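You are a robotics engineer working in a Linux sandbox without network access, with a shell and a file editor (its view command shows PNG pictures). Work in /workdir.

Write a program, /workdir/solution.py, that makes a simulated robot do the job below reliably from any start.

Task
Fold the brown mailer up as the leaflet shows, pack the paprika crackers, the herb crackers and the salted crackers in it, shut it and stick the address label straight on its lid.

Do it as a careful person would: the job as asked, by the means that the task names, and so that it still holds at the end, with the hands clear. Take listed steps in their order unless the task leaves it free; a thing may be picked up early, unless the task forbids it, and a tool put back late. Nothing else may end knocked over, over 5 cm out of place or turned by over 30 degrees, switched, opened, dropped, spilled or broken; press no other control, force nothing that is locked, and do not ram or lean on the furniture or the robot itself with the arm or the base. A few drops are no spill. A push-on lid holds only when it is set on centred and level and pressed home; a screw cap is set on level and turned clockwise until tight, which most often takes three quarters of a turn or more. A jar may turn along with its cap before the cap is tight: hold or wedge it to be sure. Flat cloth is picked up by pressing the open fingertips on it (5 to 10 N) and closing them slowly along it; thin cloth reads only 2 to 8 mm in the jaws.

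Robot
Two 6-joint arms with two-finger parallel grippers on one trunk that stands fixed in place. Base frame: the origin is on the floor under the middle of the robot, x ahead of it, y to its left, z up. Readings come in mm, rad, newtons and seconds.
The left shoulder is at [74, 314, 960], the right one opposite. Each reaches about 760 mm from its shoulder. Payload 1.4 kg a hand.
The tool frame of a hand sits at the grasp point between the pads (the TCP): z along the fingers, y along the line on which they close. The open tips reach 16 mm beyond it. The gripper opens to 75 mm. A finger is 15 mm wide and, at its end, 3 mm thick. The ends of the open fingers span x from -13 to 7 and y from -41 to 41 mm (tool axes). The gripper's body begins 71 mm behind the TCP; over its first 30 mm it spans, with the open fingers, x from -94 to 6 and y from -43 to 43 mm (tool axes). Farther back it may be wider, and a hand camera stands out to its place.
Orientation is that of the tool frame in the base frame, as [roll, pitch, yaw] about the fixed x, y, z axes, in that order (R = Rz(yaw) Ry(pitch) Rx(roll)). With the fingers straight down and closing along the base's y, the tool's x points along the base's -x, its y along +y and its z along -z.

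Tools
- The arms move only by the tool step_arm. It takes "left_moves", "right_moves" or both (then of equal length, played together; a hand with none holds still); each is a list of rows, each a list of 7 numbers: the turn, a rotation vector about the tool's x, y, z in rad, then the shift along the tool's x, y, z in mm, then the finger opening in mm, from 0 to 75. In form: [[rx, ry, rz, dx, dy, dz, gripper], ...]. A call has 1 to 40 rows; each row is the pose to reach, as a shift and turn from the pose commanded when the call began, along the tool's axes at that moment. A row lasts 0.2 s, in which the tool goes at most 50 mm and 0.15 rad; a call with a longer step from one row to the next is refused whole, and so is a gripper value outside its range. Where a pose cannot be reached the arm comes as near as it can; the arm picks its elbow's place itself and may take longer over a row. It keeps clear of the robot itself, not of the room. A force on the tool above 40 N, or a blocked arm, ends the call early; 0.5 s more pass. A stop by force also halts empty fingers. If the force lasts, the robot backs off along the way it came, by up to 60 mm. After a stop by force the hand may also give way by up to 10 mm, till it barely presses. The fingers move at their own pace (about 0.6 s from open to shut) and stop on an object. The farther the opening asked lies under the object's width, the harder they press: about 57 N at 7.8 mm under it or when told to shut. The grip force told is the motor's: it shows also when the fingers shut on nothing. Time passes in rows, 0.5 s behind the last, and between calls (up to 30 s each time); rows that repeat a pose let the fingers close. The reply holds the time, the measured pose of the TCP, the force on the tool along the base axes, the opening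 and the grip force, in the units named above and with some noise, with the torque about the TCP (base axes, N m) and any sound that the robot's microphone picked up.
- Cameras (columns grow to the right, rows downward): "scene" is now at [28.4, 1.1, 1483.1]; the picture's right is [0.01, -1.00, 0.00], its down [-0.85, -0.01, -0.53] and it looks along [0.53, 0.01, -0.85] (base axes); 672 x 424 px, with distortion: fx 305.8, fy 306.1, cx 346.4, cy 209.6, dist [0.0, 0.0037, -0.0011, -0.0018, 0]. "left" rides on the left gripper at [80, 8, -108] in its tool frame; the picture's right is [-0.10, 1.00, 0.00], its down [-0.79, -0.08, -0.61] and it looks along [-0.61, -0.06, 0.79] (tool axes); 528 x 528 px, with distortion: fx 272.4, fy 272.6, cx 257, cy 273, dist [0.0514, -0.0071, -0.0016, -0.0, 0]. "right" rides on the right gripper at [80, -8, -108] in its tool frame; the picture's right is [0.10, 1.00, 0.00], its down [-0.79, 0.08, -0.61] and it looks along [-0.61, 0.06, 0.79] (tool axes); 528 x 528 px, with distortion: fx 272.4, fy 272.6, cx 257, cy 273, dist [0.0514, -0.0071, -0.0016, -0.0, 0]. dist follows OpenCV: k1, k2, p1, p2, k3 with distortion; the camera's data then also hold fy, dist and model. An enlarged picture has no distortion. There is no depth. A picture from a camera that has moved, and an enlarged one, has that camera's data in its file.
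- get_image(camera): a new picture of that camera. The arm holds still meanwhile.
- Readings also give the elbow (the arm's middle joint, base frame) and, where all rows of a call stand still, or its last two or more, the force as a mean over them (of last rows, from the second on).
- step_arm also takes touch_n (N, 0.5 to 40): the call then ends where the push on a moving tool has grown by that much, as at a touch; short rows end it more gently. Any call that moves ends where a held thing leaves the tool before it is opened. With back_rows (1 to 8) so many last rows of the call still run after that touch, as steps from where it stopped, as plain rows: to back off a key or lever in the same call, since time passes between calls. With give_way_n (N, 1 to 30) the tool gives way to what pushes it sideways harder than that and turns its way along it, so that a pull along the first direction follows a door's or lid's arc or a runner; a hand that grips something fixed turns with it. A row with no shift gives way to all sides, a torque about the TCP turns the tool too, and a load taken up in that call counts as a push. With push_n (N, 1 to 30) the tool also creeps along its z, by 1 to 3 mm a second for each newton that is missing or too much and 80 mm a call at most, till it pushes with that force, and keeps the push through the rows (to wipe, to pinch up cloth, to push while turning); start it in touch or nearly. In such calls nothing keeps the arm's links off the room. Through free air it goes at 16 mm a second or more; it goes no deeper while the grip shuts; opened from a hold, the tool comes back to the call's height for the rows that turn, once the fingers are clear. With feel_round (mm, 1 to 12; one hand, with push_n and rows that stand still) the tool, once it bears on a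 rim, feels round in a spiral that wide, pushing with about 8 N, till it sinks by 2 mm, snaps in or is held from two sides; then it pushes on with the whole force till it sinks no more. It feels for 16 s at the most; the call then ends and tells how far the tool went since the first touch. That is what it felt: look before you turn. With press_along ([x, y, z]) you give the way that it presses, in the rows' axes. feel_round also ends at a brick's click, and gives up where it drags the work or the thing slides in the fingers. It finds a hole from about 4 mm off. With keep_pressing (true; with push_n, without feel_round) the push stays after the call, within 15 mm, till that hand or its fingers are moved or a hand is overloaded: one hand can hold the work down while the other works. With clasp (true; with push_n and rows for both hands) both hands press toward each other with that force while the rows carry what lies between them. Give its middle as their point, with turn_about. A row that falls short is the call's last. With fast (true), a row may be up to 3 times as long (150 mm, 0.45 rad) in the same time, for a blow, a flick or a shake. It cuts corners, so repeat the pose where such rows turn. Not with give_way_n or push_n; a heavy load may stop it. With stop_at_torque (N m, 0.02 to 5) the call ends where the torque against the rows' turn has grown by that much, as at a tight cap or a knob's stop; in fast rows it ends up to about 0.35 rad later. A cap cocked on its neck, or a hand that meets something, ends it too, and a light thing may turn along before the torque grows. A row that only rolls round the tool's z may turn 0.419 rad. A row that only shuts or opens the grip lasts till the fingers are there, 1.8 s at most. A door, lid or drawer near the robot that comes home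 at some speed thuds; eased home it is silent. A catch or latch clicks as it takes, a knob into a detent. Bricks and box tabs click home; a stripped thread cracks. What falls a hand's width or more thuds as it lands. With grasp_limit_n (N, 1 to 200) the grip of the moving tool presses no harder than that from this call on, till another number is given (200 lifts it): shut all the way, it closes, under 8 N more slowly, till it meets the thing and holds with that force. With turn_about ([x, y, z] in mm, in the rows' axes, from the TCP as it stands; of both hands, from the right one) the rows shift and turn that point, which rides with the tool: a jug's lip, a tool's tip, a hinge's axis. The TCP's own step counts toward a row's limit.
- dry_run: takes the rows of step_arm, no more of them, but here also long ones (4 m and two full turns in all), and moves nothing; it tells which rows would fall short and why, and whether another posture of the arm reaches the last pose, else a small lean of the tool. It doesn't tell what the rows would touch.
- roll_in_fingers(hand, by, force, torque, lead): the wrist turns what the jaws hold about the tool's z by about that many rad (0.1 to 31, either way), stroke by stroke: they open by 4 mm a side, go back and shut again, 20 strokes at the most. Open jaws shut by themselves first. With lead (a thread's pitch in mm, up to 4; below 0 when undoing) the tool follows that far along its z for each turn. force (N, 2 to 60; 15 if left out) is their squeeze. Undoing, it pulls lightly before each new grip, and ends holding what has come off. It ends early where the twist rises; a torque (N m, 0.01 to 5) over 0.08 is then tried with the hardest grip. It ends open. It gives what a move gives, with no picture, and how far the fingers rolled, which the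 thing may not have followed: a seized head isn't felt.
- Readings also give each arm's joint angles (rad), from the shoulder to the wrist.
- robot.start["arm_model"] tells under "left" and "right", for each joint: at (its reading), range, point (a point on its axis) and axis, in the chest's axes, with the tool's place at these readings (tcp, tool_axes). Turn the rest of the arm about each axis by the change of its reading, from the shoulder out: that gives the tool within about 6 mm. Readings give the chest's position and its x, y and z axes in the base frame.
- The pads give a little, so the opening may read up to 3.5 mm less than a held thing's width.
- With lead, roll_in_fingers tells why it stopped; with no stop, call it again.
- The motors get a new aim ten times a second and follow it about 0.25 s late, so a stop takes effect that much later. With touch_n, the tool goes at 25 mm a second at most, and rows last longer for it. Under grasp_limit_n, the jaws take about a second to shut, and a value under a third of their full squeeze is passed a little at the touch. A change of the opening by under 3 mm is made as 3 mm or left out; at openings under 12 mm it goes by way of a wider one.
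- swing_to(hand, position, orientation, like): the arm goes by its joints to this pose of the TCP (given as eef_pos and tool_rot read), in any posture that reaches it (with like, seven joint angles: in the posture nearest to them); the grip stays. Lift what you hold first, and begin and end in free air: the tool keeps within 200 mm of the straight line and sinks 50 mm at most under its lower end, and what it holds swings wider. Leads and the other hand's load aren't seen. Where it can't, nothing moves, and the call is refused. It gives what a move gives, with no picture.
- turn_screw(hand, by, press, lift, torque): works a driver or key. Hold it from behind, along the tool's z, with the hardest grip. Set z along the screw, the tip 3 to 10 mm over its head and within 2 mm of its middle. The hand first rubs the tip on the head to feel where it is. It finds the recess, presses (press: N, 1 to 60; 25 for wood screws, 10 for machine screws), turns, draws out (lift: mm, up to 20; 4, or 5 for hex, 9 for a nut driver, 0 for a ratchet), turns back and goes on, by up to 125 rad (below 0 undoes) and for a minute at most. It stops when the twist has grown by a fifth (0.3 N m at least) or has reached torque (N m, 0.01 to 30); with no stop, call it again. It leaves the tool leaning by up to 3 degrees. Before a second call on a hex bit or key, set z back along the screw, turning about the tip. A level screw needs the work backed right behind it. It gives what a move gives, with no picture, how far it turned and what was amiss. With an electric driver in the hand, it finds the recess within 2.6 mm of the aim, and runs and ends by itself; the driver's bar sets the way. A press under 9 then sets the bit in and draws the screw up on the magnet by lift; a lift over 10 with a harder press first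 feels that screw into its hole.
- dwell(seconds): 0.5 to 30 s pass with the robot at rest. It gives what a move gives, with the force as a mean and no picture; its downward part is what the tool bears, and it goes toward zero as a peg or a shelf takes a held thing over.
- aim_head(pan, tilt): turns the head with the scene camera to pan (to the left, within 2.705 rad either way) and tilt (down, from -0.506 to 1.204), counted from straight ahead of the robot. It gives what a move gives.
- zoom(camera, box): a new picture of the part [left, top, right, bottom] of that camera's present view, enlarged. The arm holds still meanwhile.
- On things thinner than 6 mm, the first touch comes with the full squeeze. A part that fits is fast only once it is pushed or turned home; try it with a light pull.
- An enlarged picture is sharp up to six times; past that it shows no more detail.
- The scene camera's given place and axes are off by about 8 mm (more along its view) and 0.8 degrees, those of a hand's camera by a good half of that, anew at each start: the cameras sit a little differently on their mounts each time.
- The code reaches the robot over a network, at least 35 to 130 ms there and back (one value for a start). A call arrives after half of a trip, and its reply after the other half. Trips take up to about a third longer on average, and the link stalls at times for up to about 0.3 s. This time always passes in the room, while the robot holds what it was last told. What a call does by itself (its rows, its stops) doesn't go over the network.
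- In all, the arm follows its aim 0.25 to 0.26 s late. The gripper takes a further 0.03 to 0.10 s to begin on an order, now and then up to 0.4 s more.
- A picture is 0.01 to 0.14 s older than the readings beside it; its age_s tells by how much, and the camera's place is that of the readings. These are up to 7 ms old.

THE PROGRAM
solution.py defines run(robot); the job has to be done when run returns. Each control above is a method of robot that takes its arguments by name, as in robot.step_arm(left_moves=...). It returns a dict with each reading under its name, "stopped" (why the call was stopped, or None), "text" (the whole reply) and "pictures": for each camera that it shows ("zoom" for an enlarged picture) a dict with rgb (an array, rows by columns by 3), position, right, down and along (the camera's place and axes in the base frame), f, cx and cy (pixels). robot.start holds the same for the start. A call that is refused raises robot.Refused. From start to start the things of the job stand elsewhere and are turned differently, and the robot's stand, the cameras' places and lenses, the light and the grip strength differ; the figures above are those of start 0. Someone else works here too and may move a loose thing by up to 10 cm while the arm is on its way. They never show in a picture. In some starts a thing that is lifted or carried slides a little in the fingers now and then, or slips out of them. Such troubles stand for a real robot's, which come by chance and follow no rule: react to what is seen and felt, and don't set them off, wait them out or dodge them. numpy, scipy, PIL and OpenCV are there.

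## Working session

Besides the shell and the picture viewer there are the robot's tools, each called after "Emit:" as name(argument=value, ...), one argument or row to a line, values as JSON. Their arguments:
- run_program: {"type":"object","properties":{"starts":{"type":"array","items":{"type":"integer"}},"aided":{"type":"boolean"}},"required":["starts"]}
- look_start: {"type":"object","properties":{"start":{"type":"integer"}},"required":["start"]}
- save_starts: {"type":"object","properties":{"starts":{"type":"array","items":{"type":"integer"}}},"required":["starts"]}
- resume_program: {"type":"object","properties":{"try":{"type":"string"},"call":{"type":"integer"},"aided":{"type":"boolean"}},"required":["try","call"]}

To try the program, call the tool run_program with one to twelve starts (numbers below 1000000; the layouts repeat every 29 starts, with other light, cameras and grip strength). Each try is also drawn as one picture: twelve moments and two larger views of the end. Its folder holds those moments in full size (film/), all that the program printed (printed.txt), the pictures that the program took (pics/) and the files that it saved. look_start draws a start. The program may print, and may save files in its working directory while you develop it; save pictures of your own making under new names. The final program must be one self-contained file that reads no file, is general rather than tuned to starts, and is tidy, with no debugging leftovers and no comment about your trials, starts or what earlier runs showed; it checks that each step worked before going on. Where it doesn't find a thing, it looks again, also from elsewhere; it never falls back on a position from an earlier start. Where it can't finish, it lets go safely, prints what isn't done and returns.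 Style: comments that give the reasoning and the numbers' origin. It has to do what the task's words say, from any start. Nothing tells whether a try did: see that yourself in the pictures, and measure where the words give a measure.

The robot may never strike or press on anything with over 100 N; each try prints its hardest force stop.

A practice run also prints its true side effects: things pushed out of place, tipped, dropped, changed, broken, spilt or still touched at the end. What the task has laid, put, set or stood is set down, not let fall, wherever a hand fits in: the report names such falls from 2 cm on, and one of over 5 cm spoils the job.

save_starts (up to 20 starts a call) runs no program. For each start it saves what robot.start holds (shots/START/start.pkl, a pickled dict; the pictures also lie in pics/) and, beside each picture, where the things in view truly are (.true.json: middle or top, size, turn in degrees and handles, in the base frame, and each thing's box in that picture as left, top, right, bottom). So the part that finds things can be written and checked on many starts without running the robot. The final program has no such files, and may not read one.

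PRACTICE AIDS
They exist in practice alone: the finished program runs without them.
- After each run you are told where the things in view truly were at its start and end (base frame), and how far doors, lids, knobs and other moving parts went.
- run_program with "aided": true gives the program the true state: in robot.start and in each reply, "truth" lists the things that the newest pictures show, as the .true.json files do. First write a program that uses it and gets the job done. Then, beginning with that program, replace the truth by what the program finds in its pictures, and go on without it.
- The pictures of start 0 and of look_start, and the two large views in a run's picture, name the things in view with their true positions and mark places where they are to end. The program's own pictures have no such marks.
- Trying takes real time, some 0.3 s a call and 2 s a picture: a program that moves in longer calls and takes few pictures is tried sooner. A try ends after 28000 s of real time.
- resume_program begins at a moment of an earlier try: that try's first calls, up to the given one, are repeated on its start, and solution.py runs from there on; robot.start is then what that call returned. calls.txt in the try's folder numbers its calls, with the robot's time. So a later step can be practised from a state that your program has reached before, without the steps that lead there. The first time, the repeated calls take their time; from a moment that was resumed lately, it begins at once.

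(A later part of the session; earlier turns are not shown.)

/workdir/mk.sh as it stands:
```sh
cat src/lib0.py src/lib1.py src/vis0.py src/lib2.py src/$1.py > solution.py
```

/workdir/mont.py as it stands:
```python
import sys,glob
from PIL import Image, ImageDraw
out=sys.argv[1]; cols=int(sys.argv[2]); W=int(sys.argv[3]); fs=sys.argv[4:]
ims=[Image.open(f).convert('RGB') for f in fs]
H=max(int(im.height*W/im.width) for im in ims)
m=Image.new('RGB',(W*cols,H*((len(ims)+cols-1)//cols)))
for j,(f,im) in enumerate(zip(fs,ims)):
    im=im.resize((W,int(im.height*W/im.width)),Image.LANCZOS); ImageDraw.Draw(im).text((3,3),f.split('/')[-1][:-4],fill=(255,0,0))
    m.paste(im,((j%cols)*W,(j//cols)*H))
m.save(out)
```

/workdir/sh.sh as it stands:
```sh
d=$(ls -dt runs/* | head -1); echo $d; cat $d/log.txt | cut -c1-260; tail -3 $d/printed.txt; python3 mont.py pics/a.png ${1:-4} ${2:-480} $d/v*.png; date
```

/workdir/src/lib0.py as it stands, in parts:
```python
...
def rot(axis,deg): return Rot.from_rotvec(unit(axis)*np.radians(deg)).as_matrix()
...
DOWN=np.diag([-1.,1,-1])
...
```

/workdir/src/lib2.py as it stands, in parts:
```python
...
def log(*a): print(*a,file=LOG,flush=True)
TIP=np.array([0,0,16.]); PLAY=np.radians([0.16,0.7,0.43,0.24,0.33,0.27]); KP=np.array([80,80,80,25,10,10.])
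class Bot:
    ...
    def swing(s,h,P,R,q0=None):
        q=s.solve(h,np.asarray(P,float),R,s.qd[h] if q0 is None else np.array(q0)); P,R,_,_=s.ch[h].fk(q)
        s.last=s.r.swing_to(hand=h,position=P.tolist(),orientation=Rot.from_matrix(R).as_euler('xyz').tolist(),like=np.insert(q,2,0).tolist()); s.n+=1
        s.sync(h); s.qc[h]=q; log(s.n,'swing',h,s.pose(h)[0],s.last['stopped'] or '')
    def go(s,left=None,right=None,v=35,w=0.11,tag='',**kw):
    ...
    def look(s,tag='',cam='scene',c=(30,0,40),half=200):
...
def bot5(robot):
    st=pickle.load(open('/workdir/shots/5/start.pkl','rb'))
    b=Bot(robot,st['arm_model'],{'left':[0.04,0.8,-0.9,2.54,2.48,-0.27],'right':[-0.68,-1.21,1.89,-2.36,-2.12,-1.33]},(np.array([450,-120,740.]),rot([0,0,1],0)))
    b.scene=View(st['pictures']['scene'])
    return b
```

```bash
cd /workdir; sed -i 's/KP=np.array(\[80,80,80,25,10,10.\])/KP=np.array([80,80,80,10,10,10.])/' src/lib2.py; cat > src/e3.py <<'E'
def run(robot):
    b=bot5(robot)
    RL=rot([0,1,0],-20)@rot([1,0,0],-30)@rot([0,0,1],-45)@DOWN
    b.swing('left',[30,40,90],RL)
    b.go(left=[([30,40,15],RL,0)])
    b.go(left=[([30,40,3],RL,0),([30,40,3],RL,0,[0,0,-10]),([30,40,3],RL,0,[-3,0,-18])],v=6)
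    first=True
    for tilt,g,f in ((12,30,10),(3,30,9),(25,30,9)):
        R=rot([0,1,0],-tilt)@rot([0,0,1],90)@DOWN
        y=R[:,1]*np.sign(R[0,1])      # from the lower finger to the upper one
        o=y*g/2+[0,0,3*np.sin(np.radians(tilt))]
        Y=-40
        if first: b.swing('right',np.array([-125,Y,50])+o,R); first=False
        b.go(right=[(np.array([-122,Y,60])+o,R,g),(np.array([-122,Y,10])+o,R,g)])
        b.go(right=[(np.array([-122,Y,0])+o,R,g),(np.array([-122,Y,0])+o,R,g,[0,0,-2]),(np.array([-114,Y,0])+o,R,g,[0,0,-2]),(np.array([-112,Y,0])+o,R,g,[f,0,-2])],v=4)
        b.look('push%d'%tilt,cam='right')
        for a in (4,8,14,25,45):
            c,s=np.cos(np.radians(a)),np.sin(np.radians(a))
            b.go(right=[(np.array([-56.5-55.5*c,Y,57.5*s])+o,R,g,[f*c,0,0])],v=2+a/10)
            b.look('up%d'%a,cam='right')
        b.go(right=[(np.array([-140,Y,45])+o,R,g)])
        b.look('free',c=(-80,0,0))
E
bash mk.sh e3
```

```text
(no output)
```

Emit:
run_program(
  starts=[5],
  aided=true,
)

```text
start 5: the program ran to its end; ended at 45 s after 49 calls; force stops 1, the hardest at 41 N; side effects: none; picture: runs/013_start5/film.png
truly, at the start (base frame, mm): brown mailer middle [450.0, -120.0, 741.0], turned -90.0 degrees; paprika crackers middle [415.0, 313.0, 753.0], turned -174.0 degrees; brown mailer inside top [454.0, -120.0, 743.0], turned -90.0 degrees; herb crackers middle [419.0, 238.0, 753.0], turned 179.0 degrees; salted crackers middle [422.0, 163.0, 753.0], turned -175.0 degrees; address label middle [442.0, -450.0, 815.0], turned -90.0 degrees; brown mailer right front ear middle [366.0, -240.0, 741.0], turned to -0.0 degrees (shut 90.0, open 0.0); brown mailer front wall middle [365.0, -120.0, 741.0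], turned to 0.0 degrees (shut 90.0, open 0.0); brown mailer right outer wall middle [450.0, -248.0, 741.0], turned to -0.0 degrees (shut 90.0, open 0.0); brown mailer right wall top middle [450.0, -280.0, 741.0], turned to 0.0 degrees (shut 90.0, open 0.0); brown mailer right inner wall middle [450.0, -312.0, 741.0], turned to 0.0 degrees (shut 90.0, open 0.0); brown mailer left front ear middle [366.0, 0.0, 741.0], turned to -0.0 degrees (shut 90.0, open 0.0); brown mailer right back ear middle [534.0, -240.0, 741.0], turned to 0.0 degrees (shut 90.0, open 0.0); brown mailer back wall middle [536.0, -120.0, 741.0], turned to -0.0 degrees (shut 90.0, open 0.0); brown mailer left outer wall middle [450.0, 8.0, 741.0], turned to -0.0 degrees (shut 90.0, open 0.0); brown mailer left wall top middle [450.0, 40.0, 741.0], turned to 0.0 degrees (shut 90.0, open 0.0)
truly, at the end (base frame, mm): brown mailer middle [456.0, -122.0, 742.0], turned -89.0 degrees; paprika crackers middle [415.0, 313.0, 753.0], turned -174.0 degrees; brown mailer inside top [460.0, -122.0, 743.0], turned -89.0 degrees; herb crackers middle [419.0, 238.0, 753.0], turned 179.0 degrees; salted crackers middle [422.0, 163.0, 753.0], turned -175.0 degrees; brown mailer back wall middle [541.0, -120.0, 741.0], turned to 0.0 degrees (shut 90.0, open 0.0); brown mailer left outer wall middle [454.0, 6.0, 742.0], turned to 0.0 degrees (shut 90.0, open 0.0); brown mailer left back ear middle [538.0, -1.0, 742.0], turned to 0.0 degrees (shut 90.0, open 0.0); brown mailer front wall middle [371.0, -123.0, 742.0], turned to -0.0 degrees (shut 90.0, open 0.0); brown mailer left wall top middle [453.0, 38.0, 742.0], turned to 0.0 degrees (shut 90.0, open 0.0); brown mailer left front ear middle [370.0, -3.0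, 742.0], turned to 0.0 degrees (shut 90.0, open 0.0); brown mailer left inner wall middle [453.0, 70.0, 742.0], turned to -0.0 degrees (shut 90.0, open 0.0); brown mailer right front ear middle [373.0, -243.0, 742.0], turned to 0.0 degrees (shut 90.0, open 0.0); brown mailer lid middle [625.0, -119.0, 741.0], turned to 0.0 degrees (shut 90.0, open 0.0); brown mailer left lid wing middle [624.0, -11.0, 742.0], turned to 0.0 degrees (shut 90.0, open 0.0); brown mailer right outer wall middle [458.0, -249.0, 742.0], turned to 0.0 degrees (shut 90.0, open 0.0)
truly, parts that move: brown mailer right front ear turns from 90 (shut) to 0 (open) degrees: -0 at the start, -0 to -0 on the way, 0 at the end; brown mailer front wall turns from 90 (shut) to 0 (open) degrees: 0 at the start, -0.1 to 0 on the way, -0 at the end; brown mailer right outer wall turns from 90 (shut) to 0 (open) degrees: -0 at the start, -0 to -0 on the way, 0 at the end; brown mailer right wall top turns from 90 (shut) to 0 (open) degrees: 0 at the start, 0 to 0 on the way, 0 at the end; brown mailer right inner wall turns from 90 (shut) to 0 (open) degrees: 0 at the start, 0 to 0 on the way, 0 at the end; brown mailer left front ear turns from 90 (shut) to 0 (open) degrees: -0 at the start, -0 to -0 on the way, 0 at the end; brown mailer right back ear turns from 90 (shut) to 0 (open) degrees: 0 at the start, 0 to 0 on the way, 0 at the end; brown mailer back wall turns from 90 (shut) to 0 (open) degrees: -0 at the start, -0 to -0 on the way, 0 at the end
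```

```bash
cd /workdir; bash sh.sh 7 280
```

```text
runs/013_start5
1 swing left [30.  37.1 96.8] 
2  t=2.8 l at [28.9 41.7 12.3] err [-1.1  1.7 -2.7] F [ 0.   0.1 -0.1] g 0.0
3  t=5.2 l at [30.1 36.3  5.8] err [ 0.1 -3.7  2.8] F [-0.3  0.5  2.9] g 0.0 stops so far: 1 stopped in row 6 (left hand): the arm was blocked (hand on something outside); the commanded pose is now the measured one
4 swing right [-106.5  -35.6   57.8] 
5  t=7.6 r at [-108.5  -40.    13.5] err [-1.2  0.  -0.2] F [0.2 1.  0.1] g 30.4 stops so far: 1
6  t=9.8 r at [-63.1 -25.2  13.9] err [34.3 14.8 10.1] F [0.1 0.6 0.9] g 30.4 stops so far: 1
7    LOOK push12 box [ 7. -1.  2.] yaw -89.0 tilt 0 bw=0 fw=-0 l=0 lbe=0 lfe=0 liw=0 low=0 lwt=0 rfe=0 row=0
8  t=11.0 r at [-62.9 -25.   13.9] err [34.3 15.   6.1] F [-1.6 -1.2  1.1] g 30.4 stops so far: 1
9    LOOK up4 box [ 7. -1.  2.] yaw -89.0 tilt 0 bw=0 fw=-0 l=0 lbe=0 lfe=0 liw=0 low=0 lwt=0 rfe=0 row=0
10  t=12.4 r at [-62.8 -25.1  13.9] err [34.  14.9  2.1] F [-0.8  1.   0.4] g 30.4 stops so far: 1
11    LOOK up8 box [ 7. -1.  2.] yaw -89.0 tilt 0 bw=0 fw=-0 l=0 lbe=0 lfe=0 liw=0 low=0 lwt=0 rfe=0 row=0
12  t=13.9 r at [-62.7 -25.2  13.9] err [33.  14.8 -3.8] F [-1.1  0.5  0.4] g 30.4 stops so far: 1
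13    LOOK up14 box [ 7. -1.  2.] yaw -89.0 tilt 0 bw=0 fw=-0 l=0 lbe=0 lfe=0 liw=0 low=0 lwt=0 rfe=0 row=0
14  t=15.3 r at [-62.7 -25.2  13.9] err [ 29.5  14.8 -14.2] F [-0.1  0.5  0.1] g 30.4 stops so far: 1
15    LOOK up25 box [ 7. -1.  2.] yaw -89.0 tilt 0 bw=0 fw=-0 l=0 lbe=0 lfe=0 liw=0 low=0 lwt=0 rfe=0 row=0
16  t=16.7 r at [-62.7 -25.3  13.9] err [ 18.4  14.7 -30.5] F [-0.6  0.1  0.2] g 30.4 stops so far: 1
17    LOOK up45 box [ 7. -1.  2.] yaw -89.0 tilt 0 bw=0 fw=-0 l=0 lbe=0 lfe=0 liw=0 low=0 lwt=0 rfe=0 row=0
18  t=18.4 r at [-145.3  -34.9    3.8] err [-20.    5.1 -45. ] F [3.1 0.8 1.4] g 30.2 stops so far: 1
19    LOOK free box [ 6. -1.  2.] yaw -89.0 tilt 0 bw=0 fw=-0 l=0 lbe=0 lfe=0 liw=0 llw=0 low=0 lwt=0 rfe=0
20  t=20.1 r at [-142.8  -42.5   -3.1] err [-35.8  -2.5 -14. ] F [-7.9  2.1 36.1] g 29.8 stops so far: 1
21  t=21.1 r at [-144.6  -45.7    1.5] err [-47.6  -5.7   0.5] F [ 0.  -0.1  2. ] g 30.3 stops so far: 2, the hardest at 41 N stopped in row 2 (right hand): the force on the tool passed its limit at 41 N (the readings are from after the stop); the commanded po
22    LOOK push3 box [ 6. -2.  2.] yaw -89.0 tilt 0 bw=0 fw=-0 l=0 lbe=0 lfe=0 liw=-0 llw=0 low=0 lwt=0 rfe=0
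23  t=23.9 r at [-137.2  -44.3    1.5] err [-40.3  -4.3  -3.5] F [-6.2 -0.1  6.1] g 29.8 stops so far: 2, the hardest at 41 N
24    LOOK up4 box [ 6. -2.  2.] yaw -89.0 tilt 0 bw=0 fw=-0 l=0 lbe=0 lfe=0 liw=-0 llw=0 low=0 lwt=0 rfe=0
25  t=25.1 r at [-127.   -42.4    0.9] err [-30.6  -2.4  -8.1] F [-6.  -2.1  4.8] g 30.7 stops so far: 2, the hardest at 41 N
26    LOOK up8 box [ 6. -2.  2.] yaw -89.0 tilt 0 bw=0 fw=-0 l=0 lbe=0 lfe=0 liw=-0 llw=0 low=0 lwt=0 rfe=0
27  t=26.6 r at [-126.9  -42.4    0.9] err [-31.6  -2.4 -14. ] F [-5.  -1.5  4.6] g 30.7 stops so far: 2, the hardest at 41 N
28    LOOK up14 box [ 6. -2.  2.] yaw -89.0 tilt 0 bw=0 fw=-0 l=0 lbe=0 lfe=0 liw=-0 llw=0 low=0 lwt=0 rfe=0
29  t=28.0 r at [-126.8  -42.4    0.9] err [-35.   -2.4 -24.4] F [-3.4 -1.1  3.7] g 30.6 stops so far: 2, the hardest at 41 N
30    LOOK up25 box [ 6. -2.  2.] yaw -89.0 tilt 0 bw=0 fw=-0 l=0 lbe=0 lfe=0 liw=-0 llw=0 low=0 lwt=0 rfe=0
31  t=29.2 r at [-126.6  -42.3    1. ] err [-45.9  -2.3 -40.6] F [-3.9 -0.5  3. ] g 30.6 stops so far: 2, the hardest at 41 N
32    LOOK up45 box [ 6. -2.  2.] yaw -89.0 tilt 0 bw=0 fw=-0 l=0 lbe=0 lfe=0 liw=-0 llw=0 low=0 lwt=0 rfe=0
33  t=30.9 r at [-184.5  -41.7    1.9] err [-59.4  -1.7 -44.1] F [1.1 0.  2.2] g 30.6 stops so far: 2, the hardest at 41 N
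34    LOOK free box [ 6. -2.  2.] yaw -89.0 tilt 0 bw=0 fw=-0 l=0 lbe=0 lfe=0 liw=-0 llw=0 low=0 lwt=0 rfe=0
35  t=33.2 r at [-187.9  -51.   -33.1] err [-79.5 -11.  -50.7] F [ 0.6  0.3 -0.1] g 30.4 stops so far: 2, the hardest at 41 N
36  t=35.4 r at [-177.9  -47.7  -44.3] err [-79.5  -7.7 -51.9] F [-15.6   2.8   3.8] g 29.1 stops so far: 2, the hardest at 41 N
37    LOOK push25 box [ 6. -2.  2.] yaw -89.0 tilt 0 bw=0 fw=-0 l=0 lbe=0 lfe=0 liw=-0 llw=0 low=0 lwt=0 rfe=0
38  t=36.8 r at [-177.7  -47.3  -42.6] err [-79.4  -7.3 -54.2] F [-12.    2.4  -6.1] g 29.1 stops so far: 2, the hardest at 41 N
39    LOOK up4 box [ 6. -2.  2.] yaw -89.0 tilt 0 bw=0 fw=-0 l=0 lbe=0 lfe=0 liw=-0 llw=0 low=0 lwt=0 rfe=0
40  t=38.2 r at [-178.2  -47.6  -39.9] err [-80.3  -7.6 -55.5] F [-9.8  0.7 -7.2] g 29.2 stops so far: 2, the hardest at 41 N
41    LOOK up8 box [ 6. -2.  2.] yaw -89.0 tilt 0 bw=0 fw=-0 l=0 lbe=0 lfe=0 liw=-0 llw=0 low=0 lwt=0 rfe=0
42  t=39.6 r at [-178.7  -48.   -36.3] err [-81.9  -8.  -57.8] F [-9.3  0.7 -9.7] g 29.4 stops so far: 2, the hardest at 41 N
43    LOOK up14 box [ 6. -2.  2.] yaw -89.0 tilt 0 bw=0 fw=-0 l=0 lbe=0 lfe=0 liw=-0 llw=0 low=0 lwt=0 rfe=0
44  t=41.3 r at [-179.   -49.1  -31. ] err [-85.8  -9.1 -62.9] F [ -6.9   0.6 -13.1] g 29.4 stops so far: 2, the hardest at 41 N
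45    LOOK up25 box [ 6. -2.  2.] yaw -89.0 tilt 0 bw=0 fw=-0 l=0 lbe=0 lfe=0 liw=-0 llw=0 low=0 lwt=0 rfe=0
46  t=43.1 r at [-179.2  -51.   -19.4] err [-97.  -11.  -67.7] F [-11.1   1.3  -8. ] g 29.2 stops so far: 2, the hardest at 41 N
47    LOOK up45 box [ 6. -2.  2.] yaw -89.0 tilt 0 bw=0 fw=-0 l=0 lbe=0 lfe=0 liw=-0 llw=0 low=0 lwt=0 rfe=0
48  t=44.4 r at [-199.7  -46.6    4.4] err [-73.3  -6.6 -48.2] F [ 0.9  0.8 -1.5] g 30.4 stops so far: 2, the hardest at 41 N
49    LOOK free box [ 6. -2.  2.] yaw -89.0 tilt 0 bw=0 fw=-0 l=0 lbe=0 lfe=0 liw=-0 llw=0 low=0 lwt=0 rfe=0
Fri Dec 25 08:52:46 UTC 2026
```

View /workdir/pics/a.png

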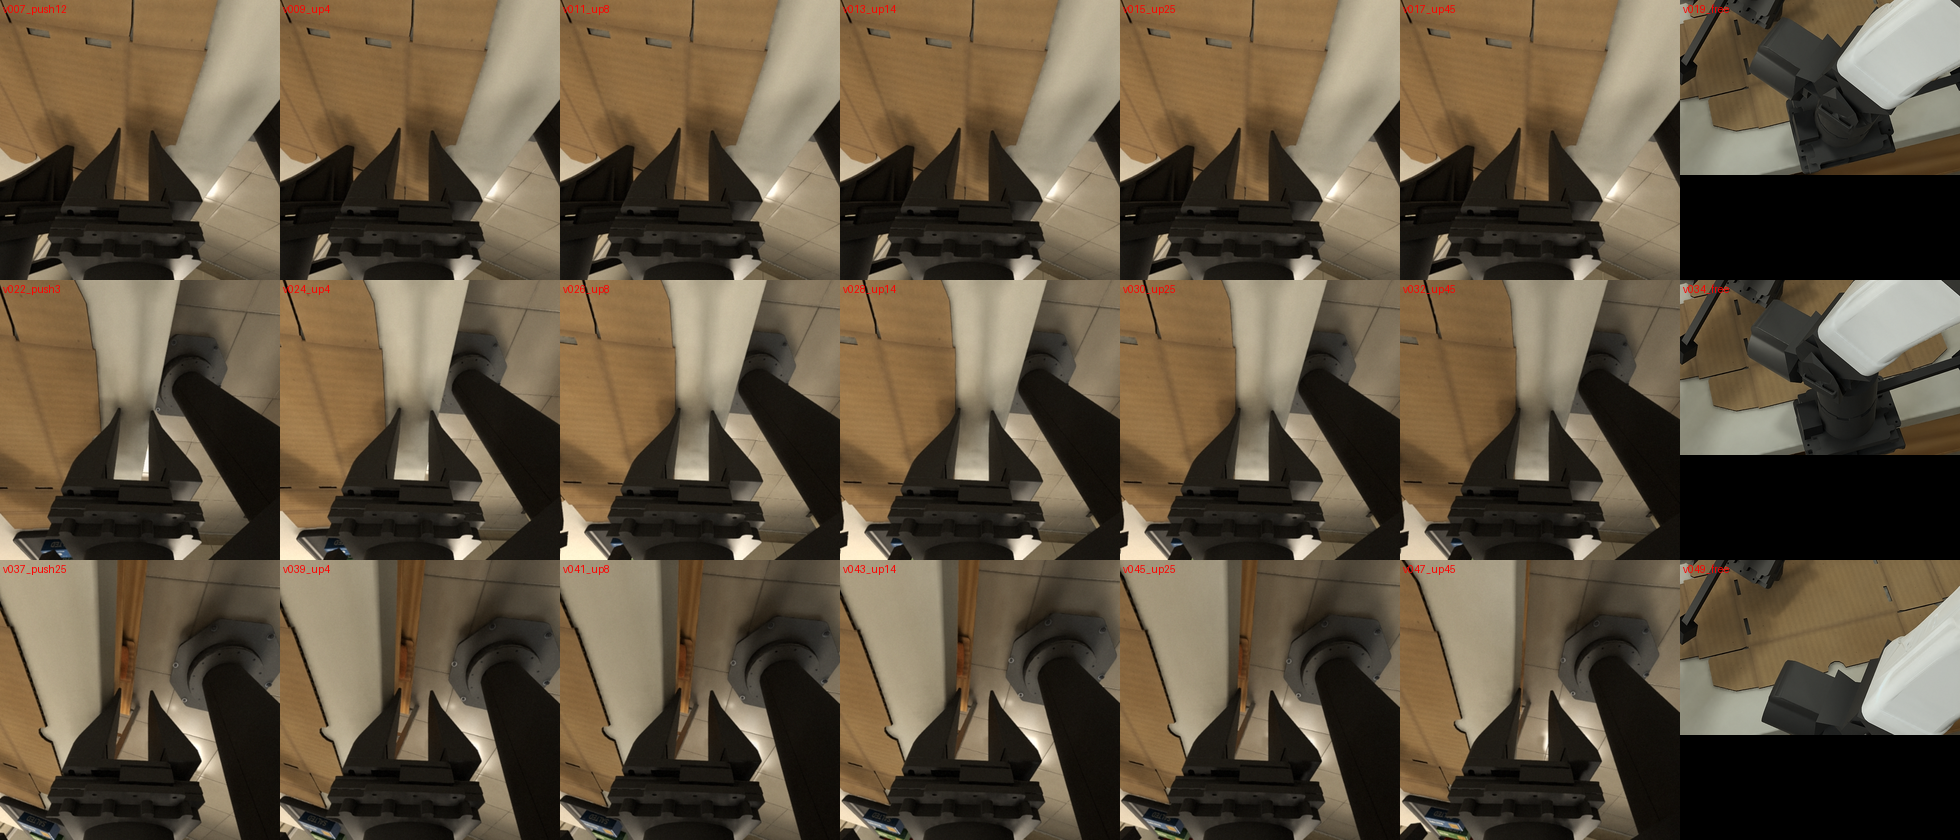

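```bash
cd /workdir; ls; ls src runs | head -80; cat mk.sh sh.sh; cat src/lib0.py src/lib1.py
```

```text
cal1.py
cal2.py
calout.pkl
id1.py
id2.py
id3.py
kin.py
mk.sh
mont.py
pics
rect.py
runs
sh.sh
shots
solution.py
src
start0
runs:
002_start0
003_start0
004_start0
005_start0
005_start4
005_start5
006_start0
007_start0
007_start3
008_start0
009_start0
010_start5
011_start5
012_start5
013_start5

src:
e1.py
e2.py
e3.py
e4.py
lib0.py
lib1.py
lib2.py
vis0.py
cat src/lib0.py src/lib1.py src/vis0.py src/lib2.py src/$1.py > solution.py
d=$(ls -dt runs/* | head -1); echo $d; cat $d/log.txt | cut -c1-260; tail -3 $d/printed.txt; python3 mont.py pics/a.png ${1:-4} ${2:-480} $d/v*.png; date
import numpy as np, json, time, pickle
import cv2
from scipy.spatial.transform import Rotation as Rot
np.set_printoptions(precision=1,suppress=True,linewidth=170)
def unit(v):
    v=np.asarray(v,float); return v/np.linalg.norm(v)
def rot(axis,deg): return Rot.from_rotvec(unit(axis)*np.radians(deg)).as_matrix()
def frame(z,y=None,x=None):
    z=unit(z)
    if y is not None:
        y=unit(y-np.dot(y,z)*z); x=np.cross(y,z)
    else:
        x=unit(x-np.dot(x,z)*z); y=np.cross(z,x)
    return np.stack([x,y,z],1)
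DOWN=np.diag([-1.,1,-1])
class Bot:
    def __init__(s,robot):
        s.r=robot; s.last=robot.start; s.cmd={}; s.grip={}
        for h in ('left','right'):
            s.cmd[h]=s.pose(h); s.grip[h]=s.last[h+'_grip_width']
    def pose(s,h):
        return np.array(s.last[h+'_eef_pos']),Rot.from_euler('xyz',s.last[h+'_tool_rot']).as_matrix()
    def path(s,h,way,v=40,w=0.14):
        P,R=s.cmd[h]; out=[]; g=s.grip[h]
        for wp in way:
            P1=P if wp[0] is None else np.asarray(wp[0],float); R1=R if len(wp)<2 or wp[1] is None else wp[1]
            if len(wp)>2 and wp[2] is not None: g=wp[2]
            rv=Rot.from_matrix(R.T@R1).as_rotvec()
            n=max(1,int(np.ceil(max(np.linalg.norm(P1-P)/v,np.linalg.norm(rv)/w))))
            for k in range(1,n+1): out.append((P+(P1-P)*k/n,R@Rot.from_rotvec(rv*k/n).as_matrix(),g))
            P,R=P1,R1
        return out
    def go(s,left=None,right=None,v=40,w=0.14,tag='',**kw):
        ps={h:s.path(h,wy,v,w) for h,wy in (('left',left),('right',right)) if wy}
        n=max(len(p) for p in ps.values())
        for h in ps: ps[h]+= [ps[h][-1]]*(n-len(ps[h]))
        for a in range(0,n,40):
            args={}
            for h,p in ps.items():
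                P,R=s.cmd[h]
                args[h+'_moves']=[[*map(float,Rot.from_matrix(R.T@r).as_rotvec()),*map(float,R.T@(q-P)),float(g)] for q,r,g in p[a:a+40]]
            s.last=s.r.step_arm(**args,**kw)
            for h,p in ps.items():
                q,r,g=p[a:a+40][-1]; s.cmd[h]=(q,r); s.grip[h]=g
            if s.last['stopped']:
                for h in ps: s.cmd[h]=s.pose(h)
                break
        for h in ps:
            P,R=s.pose(h); q,r,g=ps[h][-1]
            print(f"{tag} t={s.last['time']:.1f} {h[0]} at",P,'err',P-q,'rot',np.degrees(Rot.from_matrix(R@r.T).as_rotvec()),'F',np.array(s.last[h+'_ft_force']),'g',s.last[h+'_grip_width'],s.last['stopped'] or '')
        return s.last
def rodr(v):
    return cv2.Rodrigues(np.asarray(v,float))[0]
def logr(R):
    return Rot.from_matrix(R).as_rotvec()
class Chain:
    def __init__(s, m, chest):
        s.idx=[0,1,3,4,5,6]
        s.at=np.array(m['at'])[s.idx]; s.rng=np.array(m['range'])[s.idx]
        s.pt=np.array(m['point'])[s.idx]+chest; s.ax=np.array(m['axis'])[s.idx]
        s.ax/=np.linalg.norm(s.ax,axis=1)[:,None]
        s.tcp=np.array(m['tcp'])+chest; s.R0=Rot.from_matrix(np.array(m['tool_axes']).T).as_matrix()
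    def fk(s,q):
        R=np.eye(3); t=np.zeros(3); pts=np.empty((6,3)); axs=np.empty((6,3))
        for i in range(6):
            p=pts[i]=R@s.pt[i]+t; a=axs[i]=R@s.ax[i]
            Ri=rodr(a*(q[i]-s.at[i]))
            R=Ri@R; t=Ri@(t-p)+p
        return R@s.tcp+t,R@s.R0,pts,axs
    def ik(s,P,R,q0,it=60,margin=0.04):
        q=np.array(q0,float)
        for k in range(it):
            p,r,pts,axs=s.fk(q)
            e=np.r_[(P-p)/200,logr(R@r.T)]
            if np.linalg.norm(e)<2e-4: break
            J=np.vstack([np.cross(axs,p-pts).T/200,axs.T])
            dq=np.linalg.solve(J.T@J+1e-3*np.eye(6),J.T@e)
            dq*=min(1,0.4/np.abs(dq).max())
            q=np.clip(q+dq,s.rng[:,0]+margin,s.rng[:,1]-margin)
        return q,np.linalg.norm(e)
```

```bash
cd /workdir; cat src/lib2.py src/vis0.py src/e3.py
```

```text
LOG=open('log.txt','w')
def log(*a): print(*a,file=LOG,flush=True)
TIP=np.array([0,0,16.]); PLAY=np.radians([0.16,0.7,0.43,0.24,0.33,0.27]); KP=np.array([80,80,80,10,10,10.])
class Bot:
    """waypoints are (tip position, R, grip) in the mailer frame (origin on the table)"""
    def __init__(s,robot,model,off,M):
        s.r=robot; s.last=robot.start; s.M=M; s.off={h:np.radians(off[h]) for h in off}; s.n=0; s.rec=[]; s.model=model
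        s.ch={h:Chain(model[h],np.array([0,0,960.])) for h in off}
        s.qc={}; s.qd={}; s.sg={}; s.F={}; s.grip={}; s.cmd={}
        for h in off: s.sync(h); s.grip[h]=s.last[h+'_grip_width']
    def q(s,h):
        P,R=np.array(s.last[h+'_eef_pos']),Rot.from_euler('xyz',s.last[h+'_tool_rot']).as_matrix()
        return s.ch[h].ik(P,R,np.array(s.last[h+'_joint angles'])[s.ch[h].idx],margin=-0.1)[0]
    def sync(s,h): s.qc[h]=s.q(h); s.qd[h]=s.qc[h].copy(); s.sg[h]=np.zeros(6); s.F[h]=np.zeros(3)
    def true(s,h,q):
        P,R,_,_=s.ch[h].fk(q+s.off[h]); C,Rm=s.M
        return Rm.T@(P+R@TIP-C),Rm.T@R
    def pose(s,h): return s.true(h,s.q(h))
    def aim(s,h): return s.true(h,s.qd[h])
    def solve(s,h,P,R,q):
        C,Rm=s.M; Rw=Rm@R
        q,e=s.ch[h].ik(C+Rm@P-Rw@TIP,Rw,q+s.off[h],margin=0.02)
        if e>2e-3: raise RuntimeError(f'unreachable {h} {P} {q} {e}')
        return q-s.off[h]
    def path(s,h,way,v,w):
        P,R=s.aim(h); out=[]; g=s.grip[h]; q=s.qd[h]; sg=s.sg[h]; F=s.F[h]; qc=s.qc[h]
        for wp in way:
            wp=list(wp)+[None]*4
            P1=P if wp[0] is None else np.asarray(wp[0],float); R1=R if wp[1] is None else wp[1]
            if wp[2] is not None: g=wp[2]
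            F1=np.zeros(3) if wp[3] is None else np.asarray(wp[3],float)
            rv=logr(R.T@R1)
            n=max(1,int(np.ceil(max(np.linalg.norm(P1-P)/v,np.linalg.norm(rv)/w,np.linalg.norm(F1-F)/5))))
            for k in range(1,n+1):
                q1=s.solve(h,P+(P1-P)*k/n,R@rodr(rv*k/n),q)
                sg=np.clip(sg+(q1-q)/np.radians(0.08),-1,1); q=q1
                Fk=F+(F1-F)*k/n
                p,r,pts,axs=s.ch[h].fk(q); tau=np.cross(axs,p+r@TIP-pts)@(s.M[1]@Fk)/1000
                c=q+PLAY*sg+tau/KP; p1,r1,_,_=s.ch[h].fk(c); p0,r0,_,_=s.ch[h].fk(qc)
                m=int(np.ceil(max(np.linalg.norm(p1-p0)/48,np.linalg.norm(logr(r0.T@r1))/0.145,1e-6)))
                for i in range(1,m+1): out.append((qc+(c-qc)*i/m,g,q,sg,Fk))
                qc=c
            P,R,F=P1,R1,F1
        return out
    def swing(s,h,P,R,q0=None):
        q=s.solve(h,np.asarray(P,float),R,s.qd[h] if q0 is None else np.array(q0)); P,R,_,_=s.ch[h].fk(q)
        s.last=s.r.swing_to(hand=h,position=P.tolist(),orientation=Rot.from_matrix(R).as_euler('xyz').tolist(),like=np.insert(q,2,0).tolist()); s.n+=1
        s.sync(h); s.qc[h]=q; log(s.n,'swing',h,s.pose(h)[0],s.last['stopped'] or '')
    def go(s,left=None,right=None,v=35,w=0.11,tag='',**kw):
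        ps={h:s.path(h,wy,v,w) for h,wy in (('left',left),('right',right)) if wy}
        n=max(len(p) for p in ps.values())
        for h in ps: ps[h]+= [ps[h][-1]]*(n-len(ps[h]))
        for a in range(0,n,40):
            args={}
            for h,p in ps.items():
                P,R,_,_=s.ch[h].fk(s.qc[h]); rows=[]
                for q,g,*_ in p[a:a+40]:
                    p1,r1,_,_=s.ch[h].fk(q); rows.append([*map(float,logr(R.T@r1)),*map(float,R.T@(p1-P)),float(g)])
                args[h+'_moves']=rows
            s.last=s.r.step_arm(**args,**kw); s.n+=1
            for h,p in ps.items(): s.qc[h],s.grip[h],s.qd[h],s.sg[h],s.F[h]=p[a:a+40][-1]
            if s.last['stopped']:
                for h in ps: s.sync(h)
                break
        s.rec.append({h:(s.qc[h],s.q(h),s.last[h+'_ft_force'],s.last[h+'_moment'],s.F[h]) for h in s.qc}); pickle.dump((s.model,s.rec),open('rec.pkl','wb'))
        extra=[l for l in s.last['text'].split('\n') if not l.startswith(('left','right','time','chest','head'))]
        for h in ps:
            P,R=s.pose(h); q,r=s.true(h,ps[h][-1][2])
            log(s.n,f"{tag} t={s.last['time']:.1f} {h[0]} at",P,'err',P-q,'F',s.M[1].T@s.last[h+'_ft_force'],'g',s.last[h+'_grip_width'],*extra)
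        return s.last
    def look(s,tag='',cam='scene',c=(30,0,40),half=200):
        if cam=='scene':
            v=s.scene; u=v.proj(s.M[0]+s.M[1]@np.array(c,float)); k=half*0.36
            r=s.r.zoom(camera='scene',box=[float(x) for x in (u[0]-k,u[1]-k*.63,u[0]+k,u[1]+k*.63)])
        else: r=s.r.get_image(camera=cam)
        s.n+=1
        Image.fromarray(list(r['pictures'].values())[0]['rgb']).save(f'v{s.n:03d}_{tag}.png')
        o=[]
        for t in r.get('truth',[]):
            if 'now' in t: o.append(''.join(w[0] for w in t['name'].split()[2:])+'=%.0f'%t['now'])
            elif t['name']=='brown mailer': o.append('box '+str(s.M[1].T@(np.array(t['centre'])-s.M[0]))+' yaw %s tilt %s'%(t['yaw'],t['tilt']))
        log(s.n,'   LOOK',tag,*sorted(o))
from PIL import Image
def bot0(robot):
    st=pickle.load(open('/workdir/shots/0/start.pkl','rb'))
    b=Bot(robot,st['arm_model'],{'left':[-0.52,0.53,-0.27,1.01,-0.7,-1.1],'right':[0.3,0.35,-0.16,0.62,2.0,2.43]},(np.array([451,-2,740.]),rot([0,0,1],13.3)))
    b.scene=View(st['pictures']['scene'])
    return b
def bot5(robot):
    st=pickle.load(open('/workdir/shots/5/start.pkl','rb'))
    b=Bot(robot,st['arm_model'],{'left':[0.04,0.8,-0.9,2.54,2.48,-0.27],'right':[-0.68,-1.21,1.89,-2.36,-2.12,-1.33]},(np.array([450,-120,740.]),rot([0,0,1],0)))
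    b.scene=View(st['pictures']['scene'])
    return b
def mirror(pts): return [(x,-y) for x,y in pts]
HALF=[(-103.5,0),(-104.9,5.2),(-108.6,9),(-114,10.5),(-114,95.5),(-112,96),(-110.3,123.4),(-96.3,147.7),(-62.8,147.7),(-59.3,144.5),
      (-58,144.5),(-58,157.3),(-53.5,157.3),(-50.8,219.6),(-40.5,219.6),(-38.5,222.5),(-20,222.5),(-18,219.6),(18,219.6),(20,222.5),(38.5,222.5),(40.5,219.6),
      (50.8,219.6),(53.5,157.3),(58,157.3),(58,144.5),(59.3,144.5),(62.8,147.7),(96.3,147.7),(110.3,123.4),(112,96),(117,96),(119.5,99),(123.5,105),(131.3,113.3),(147.8,126.4),(163.5,136.1),(200.3,136.1),(217.2,87.7),
      (223.7,87.7),(223.7,82.2),(254.5,82.2),(262.5,80.6),(269.3,76),(273.9,69.2),(275.5,61),(275.5,0)]
OUTLINE=np.array(HALF+mirror(HALF[-2:0:-1]))
def samples(poly,step):
    P=[];N=[]
    for a,b in zip(poly,np.roll(poly,-1,0)):
        L=np.linalg.norm(b-a)
        if L<7: continue
        n=max(1,int((L-4)/step)); d=(b-a)/L
        for k in range(n): P.append(a+d*(2+(L-4)*(k+.5)/n)); N.append([-d[1],d[0]])
    return np.array(P),np.array(N)
class View:
    def __init__(s,pic):
        s.rgb=pic['rgb']; s.P=np.array(pic['position'],float)
        s.R=Rot.from_matrix(np.stack([pic['right'],pic['down'],pic['along']],1)).as_matrix()
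        s.f=np.array([pic['f'],pic.get('fy',pic['f'])]); s.c=np.array([pic['cx'],pic['cy']]); s.dist=pic.get('dist')
    def px(s,d):
        z=np.maximum(d[...,2],1e-3); x=d[...,0]/z; y=d[...,1]/z
        if s.dist is not None:
            k1,k2,p1,p2,k3=s.dist; r2=np.minimum(x*x+y*y,3); g=1+k1*r2+k2*r2*r2+k3*r2**3
            x,y=x*g+2*p1*x*y+p2*(r2+2*x*x), y*g+p1*(r2+2*y*y)+2*p2*x*y
        return np.stack([x,y],-1)*s.f+s.c
    def proj(s,X,P=None,R=None):
        return s.px((X-(s.P if P is None else P))@(s.R if R is None else R))
def bil(im,uv):
    sh=uv.shape[:-1]; u=uv.reshape(sh[0],-1,2).astype(np.float32)
    o=cv2.remap(im,u[...,0],u[...,1],cv2.INTER_LINEAR,borderMode=cv2.BORDER_CONSTANT,borderValue=np.nan)
    return o.reshape(sh+im.shape[2:])
def run(robot):
    b=bot5(robot)
    RL=rot([0,1,0],-20)@rot([1,0,0],-30)@rot([0,0,1],-45)@DOWN
    b.swing('left',[30,40,90],RL)
    b.go(left=[([30,40,15],RL,0)])
    b.go(left=[([30,40,3],RL,0),([30,40,3],RL,0,[0,0,-10]),([30,40,3],RL,0,[-3,0,-18])],v=6)
    first=True
    for tilt,g,f in ((12,30,10),(3,30,9),(25,30,9)):
        R=rot([0,1,0],-tilt)@rot([0,0,1],90)@DOWN
        y=R[:,1]*np.sign(R[0,1])      # from the lower finger to the upper one
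        o=y*g/2+[0,0,3*np.sin(np.radians(tilt))]
        Y=-40
        if first: b.swing('right',np.array([-125,Y,50])+o,R); first=False
        b.go(right=[(np.array([-122,Y,60])+o,R,g),(np.array([-122,Y,10])+o,R,g)])
        b.go(right=[(np.array([-122,Y,0])+o,R,g),(np.array([-122,Y,0])+o,R,g,[0,0,-2]),(np.array([-114,Y,0])+o,R,g,[0,0,-2]),(np.array([-112,Y,0])+o,R,g,[f,0,-2])],v=4)
        b.look('push%d'%tilt,cam='right')
        for a in (4,8,14,25,45):
            c,s=np.cos(np.radians(a)),np.sin(np.radians(a))
            b.go(right=[(np.array([-56.5-55.5*c,Y,57.5*s])+o,R,g,[f*c,0,0])],v=2+a/10)
            b.look('up%d'%a,cam='right')
        b.go(right=[(np.array([-140,Y,45])+o,R,g)])
        b.look('free',c=(-80,0,0))
```

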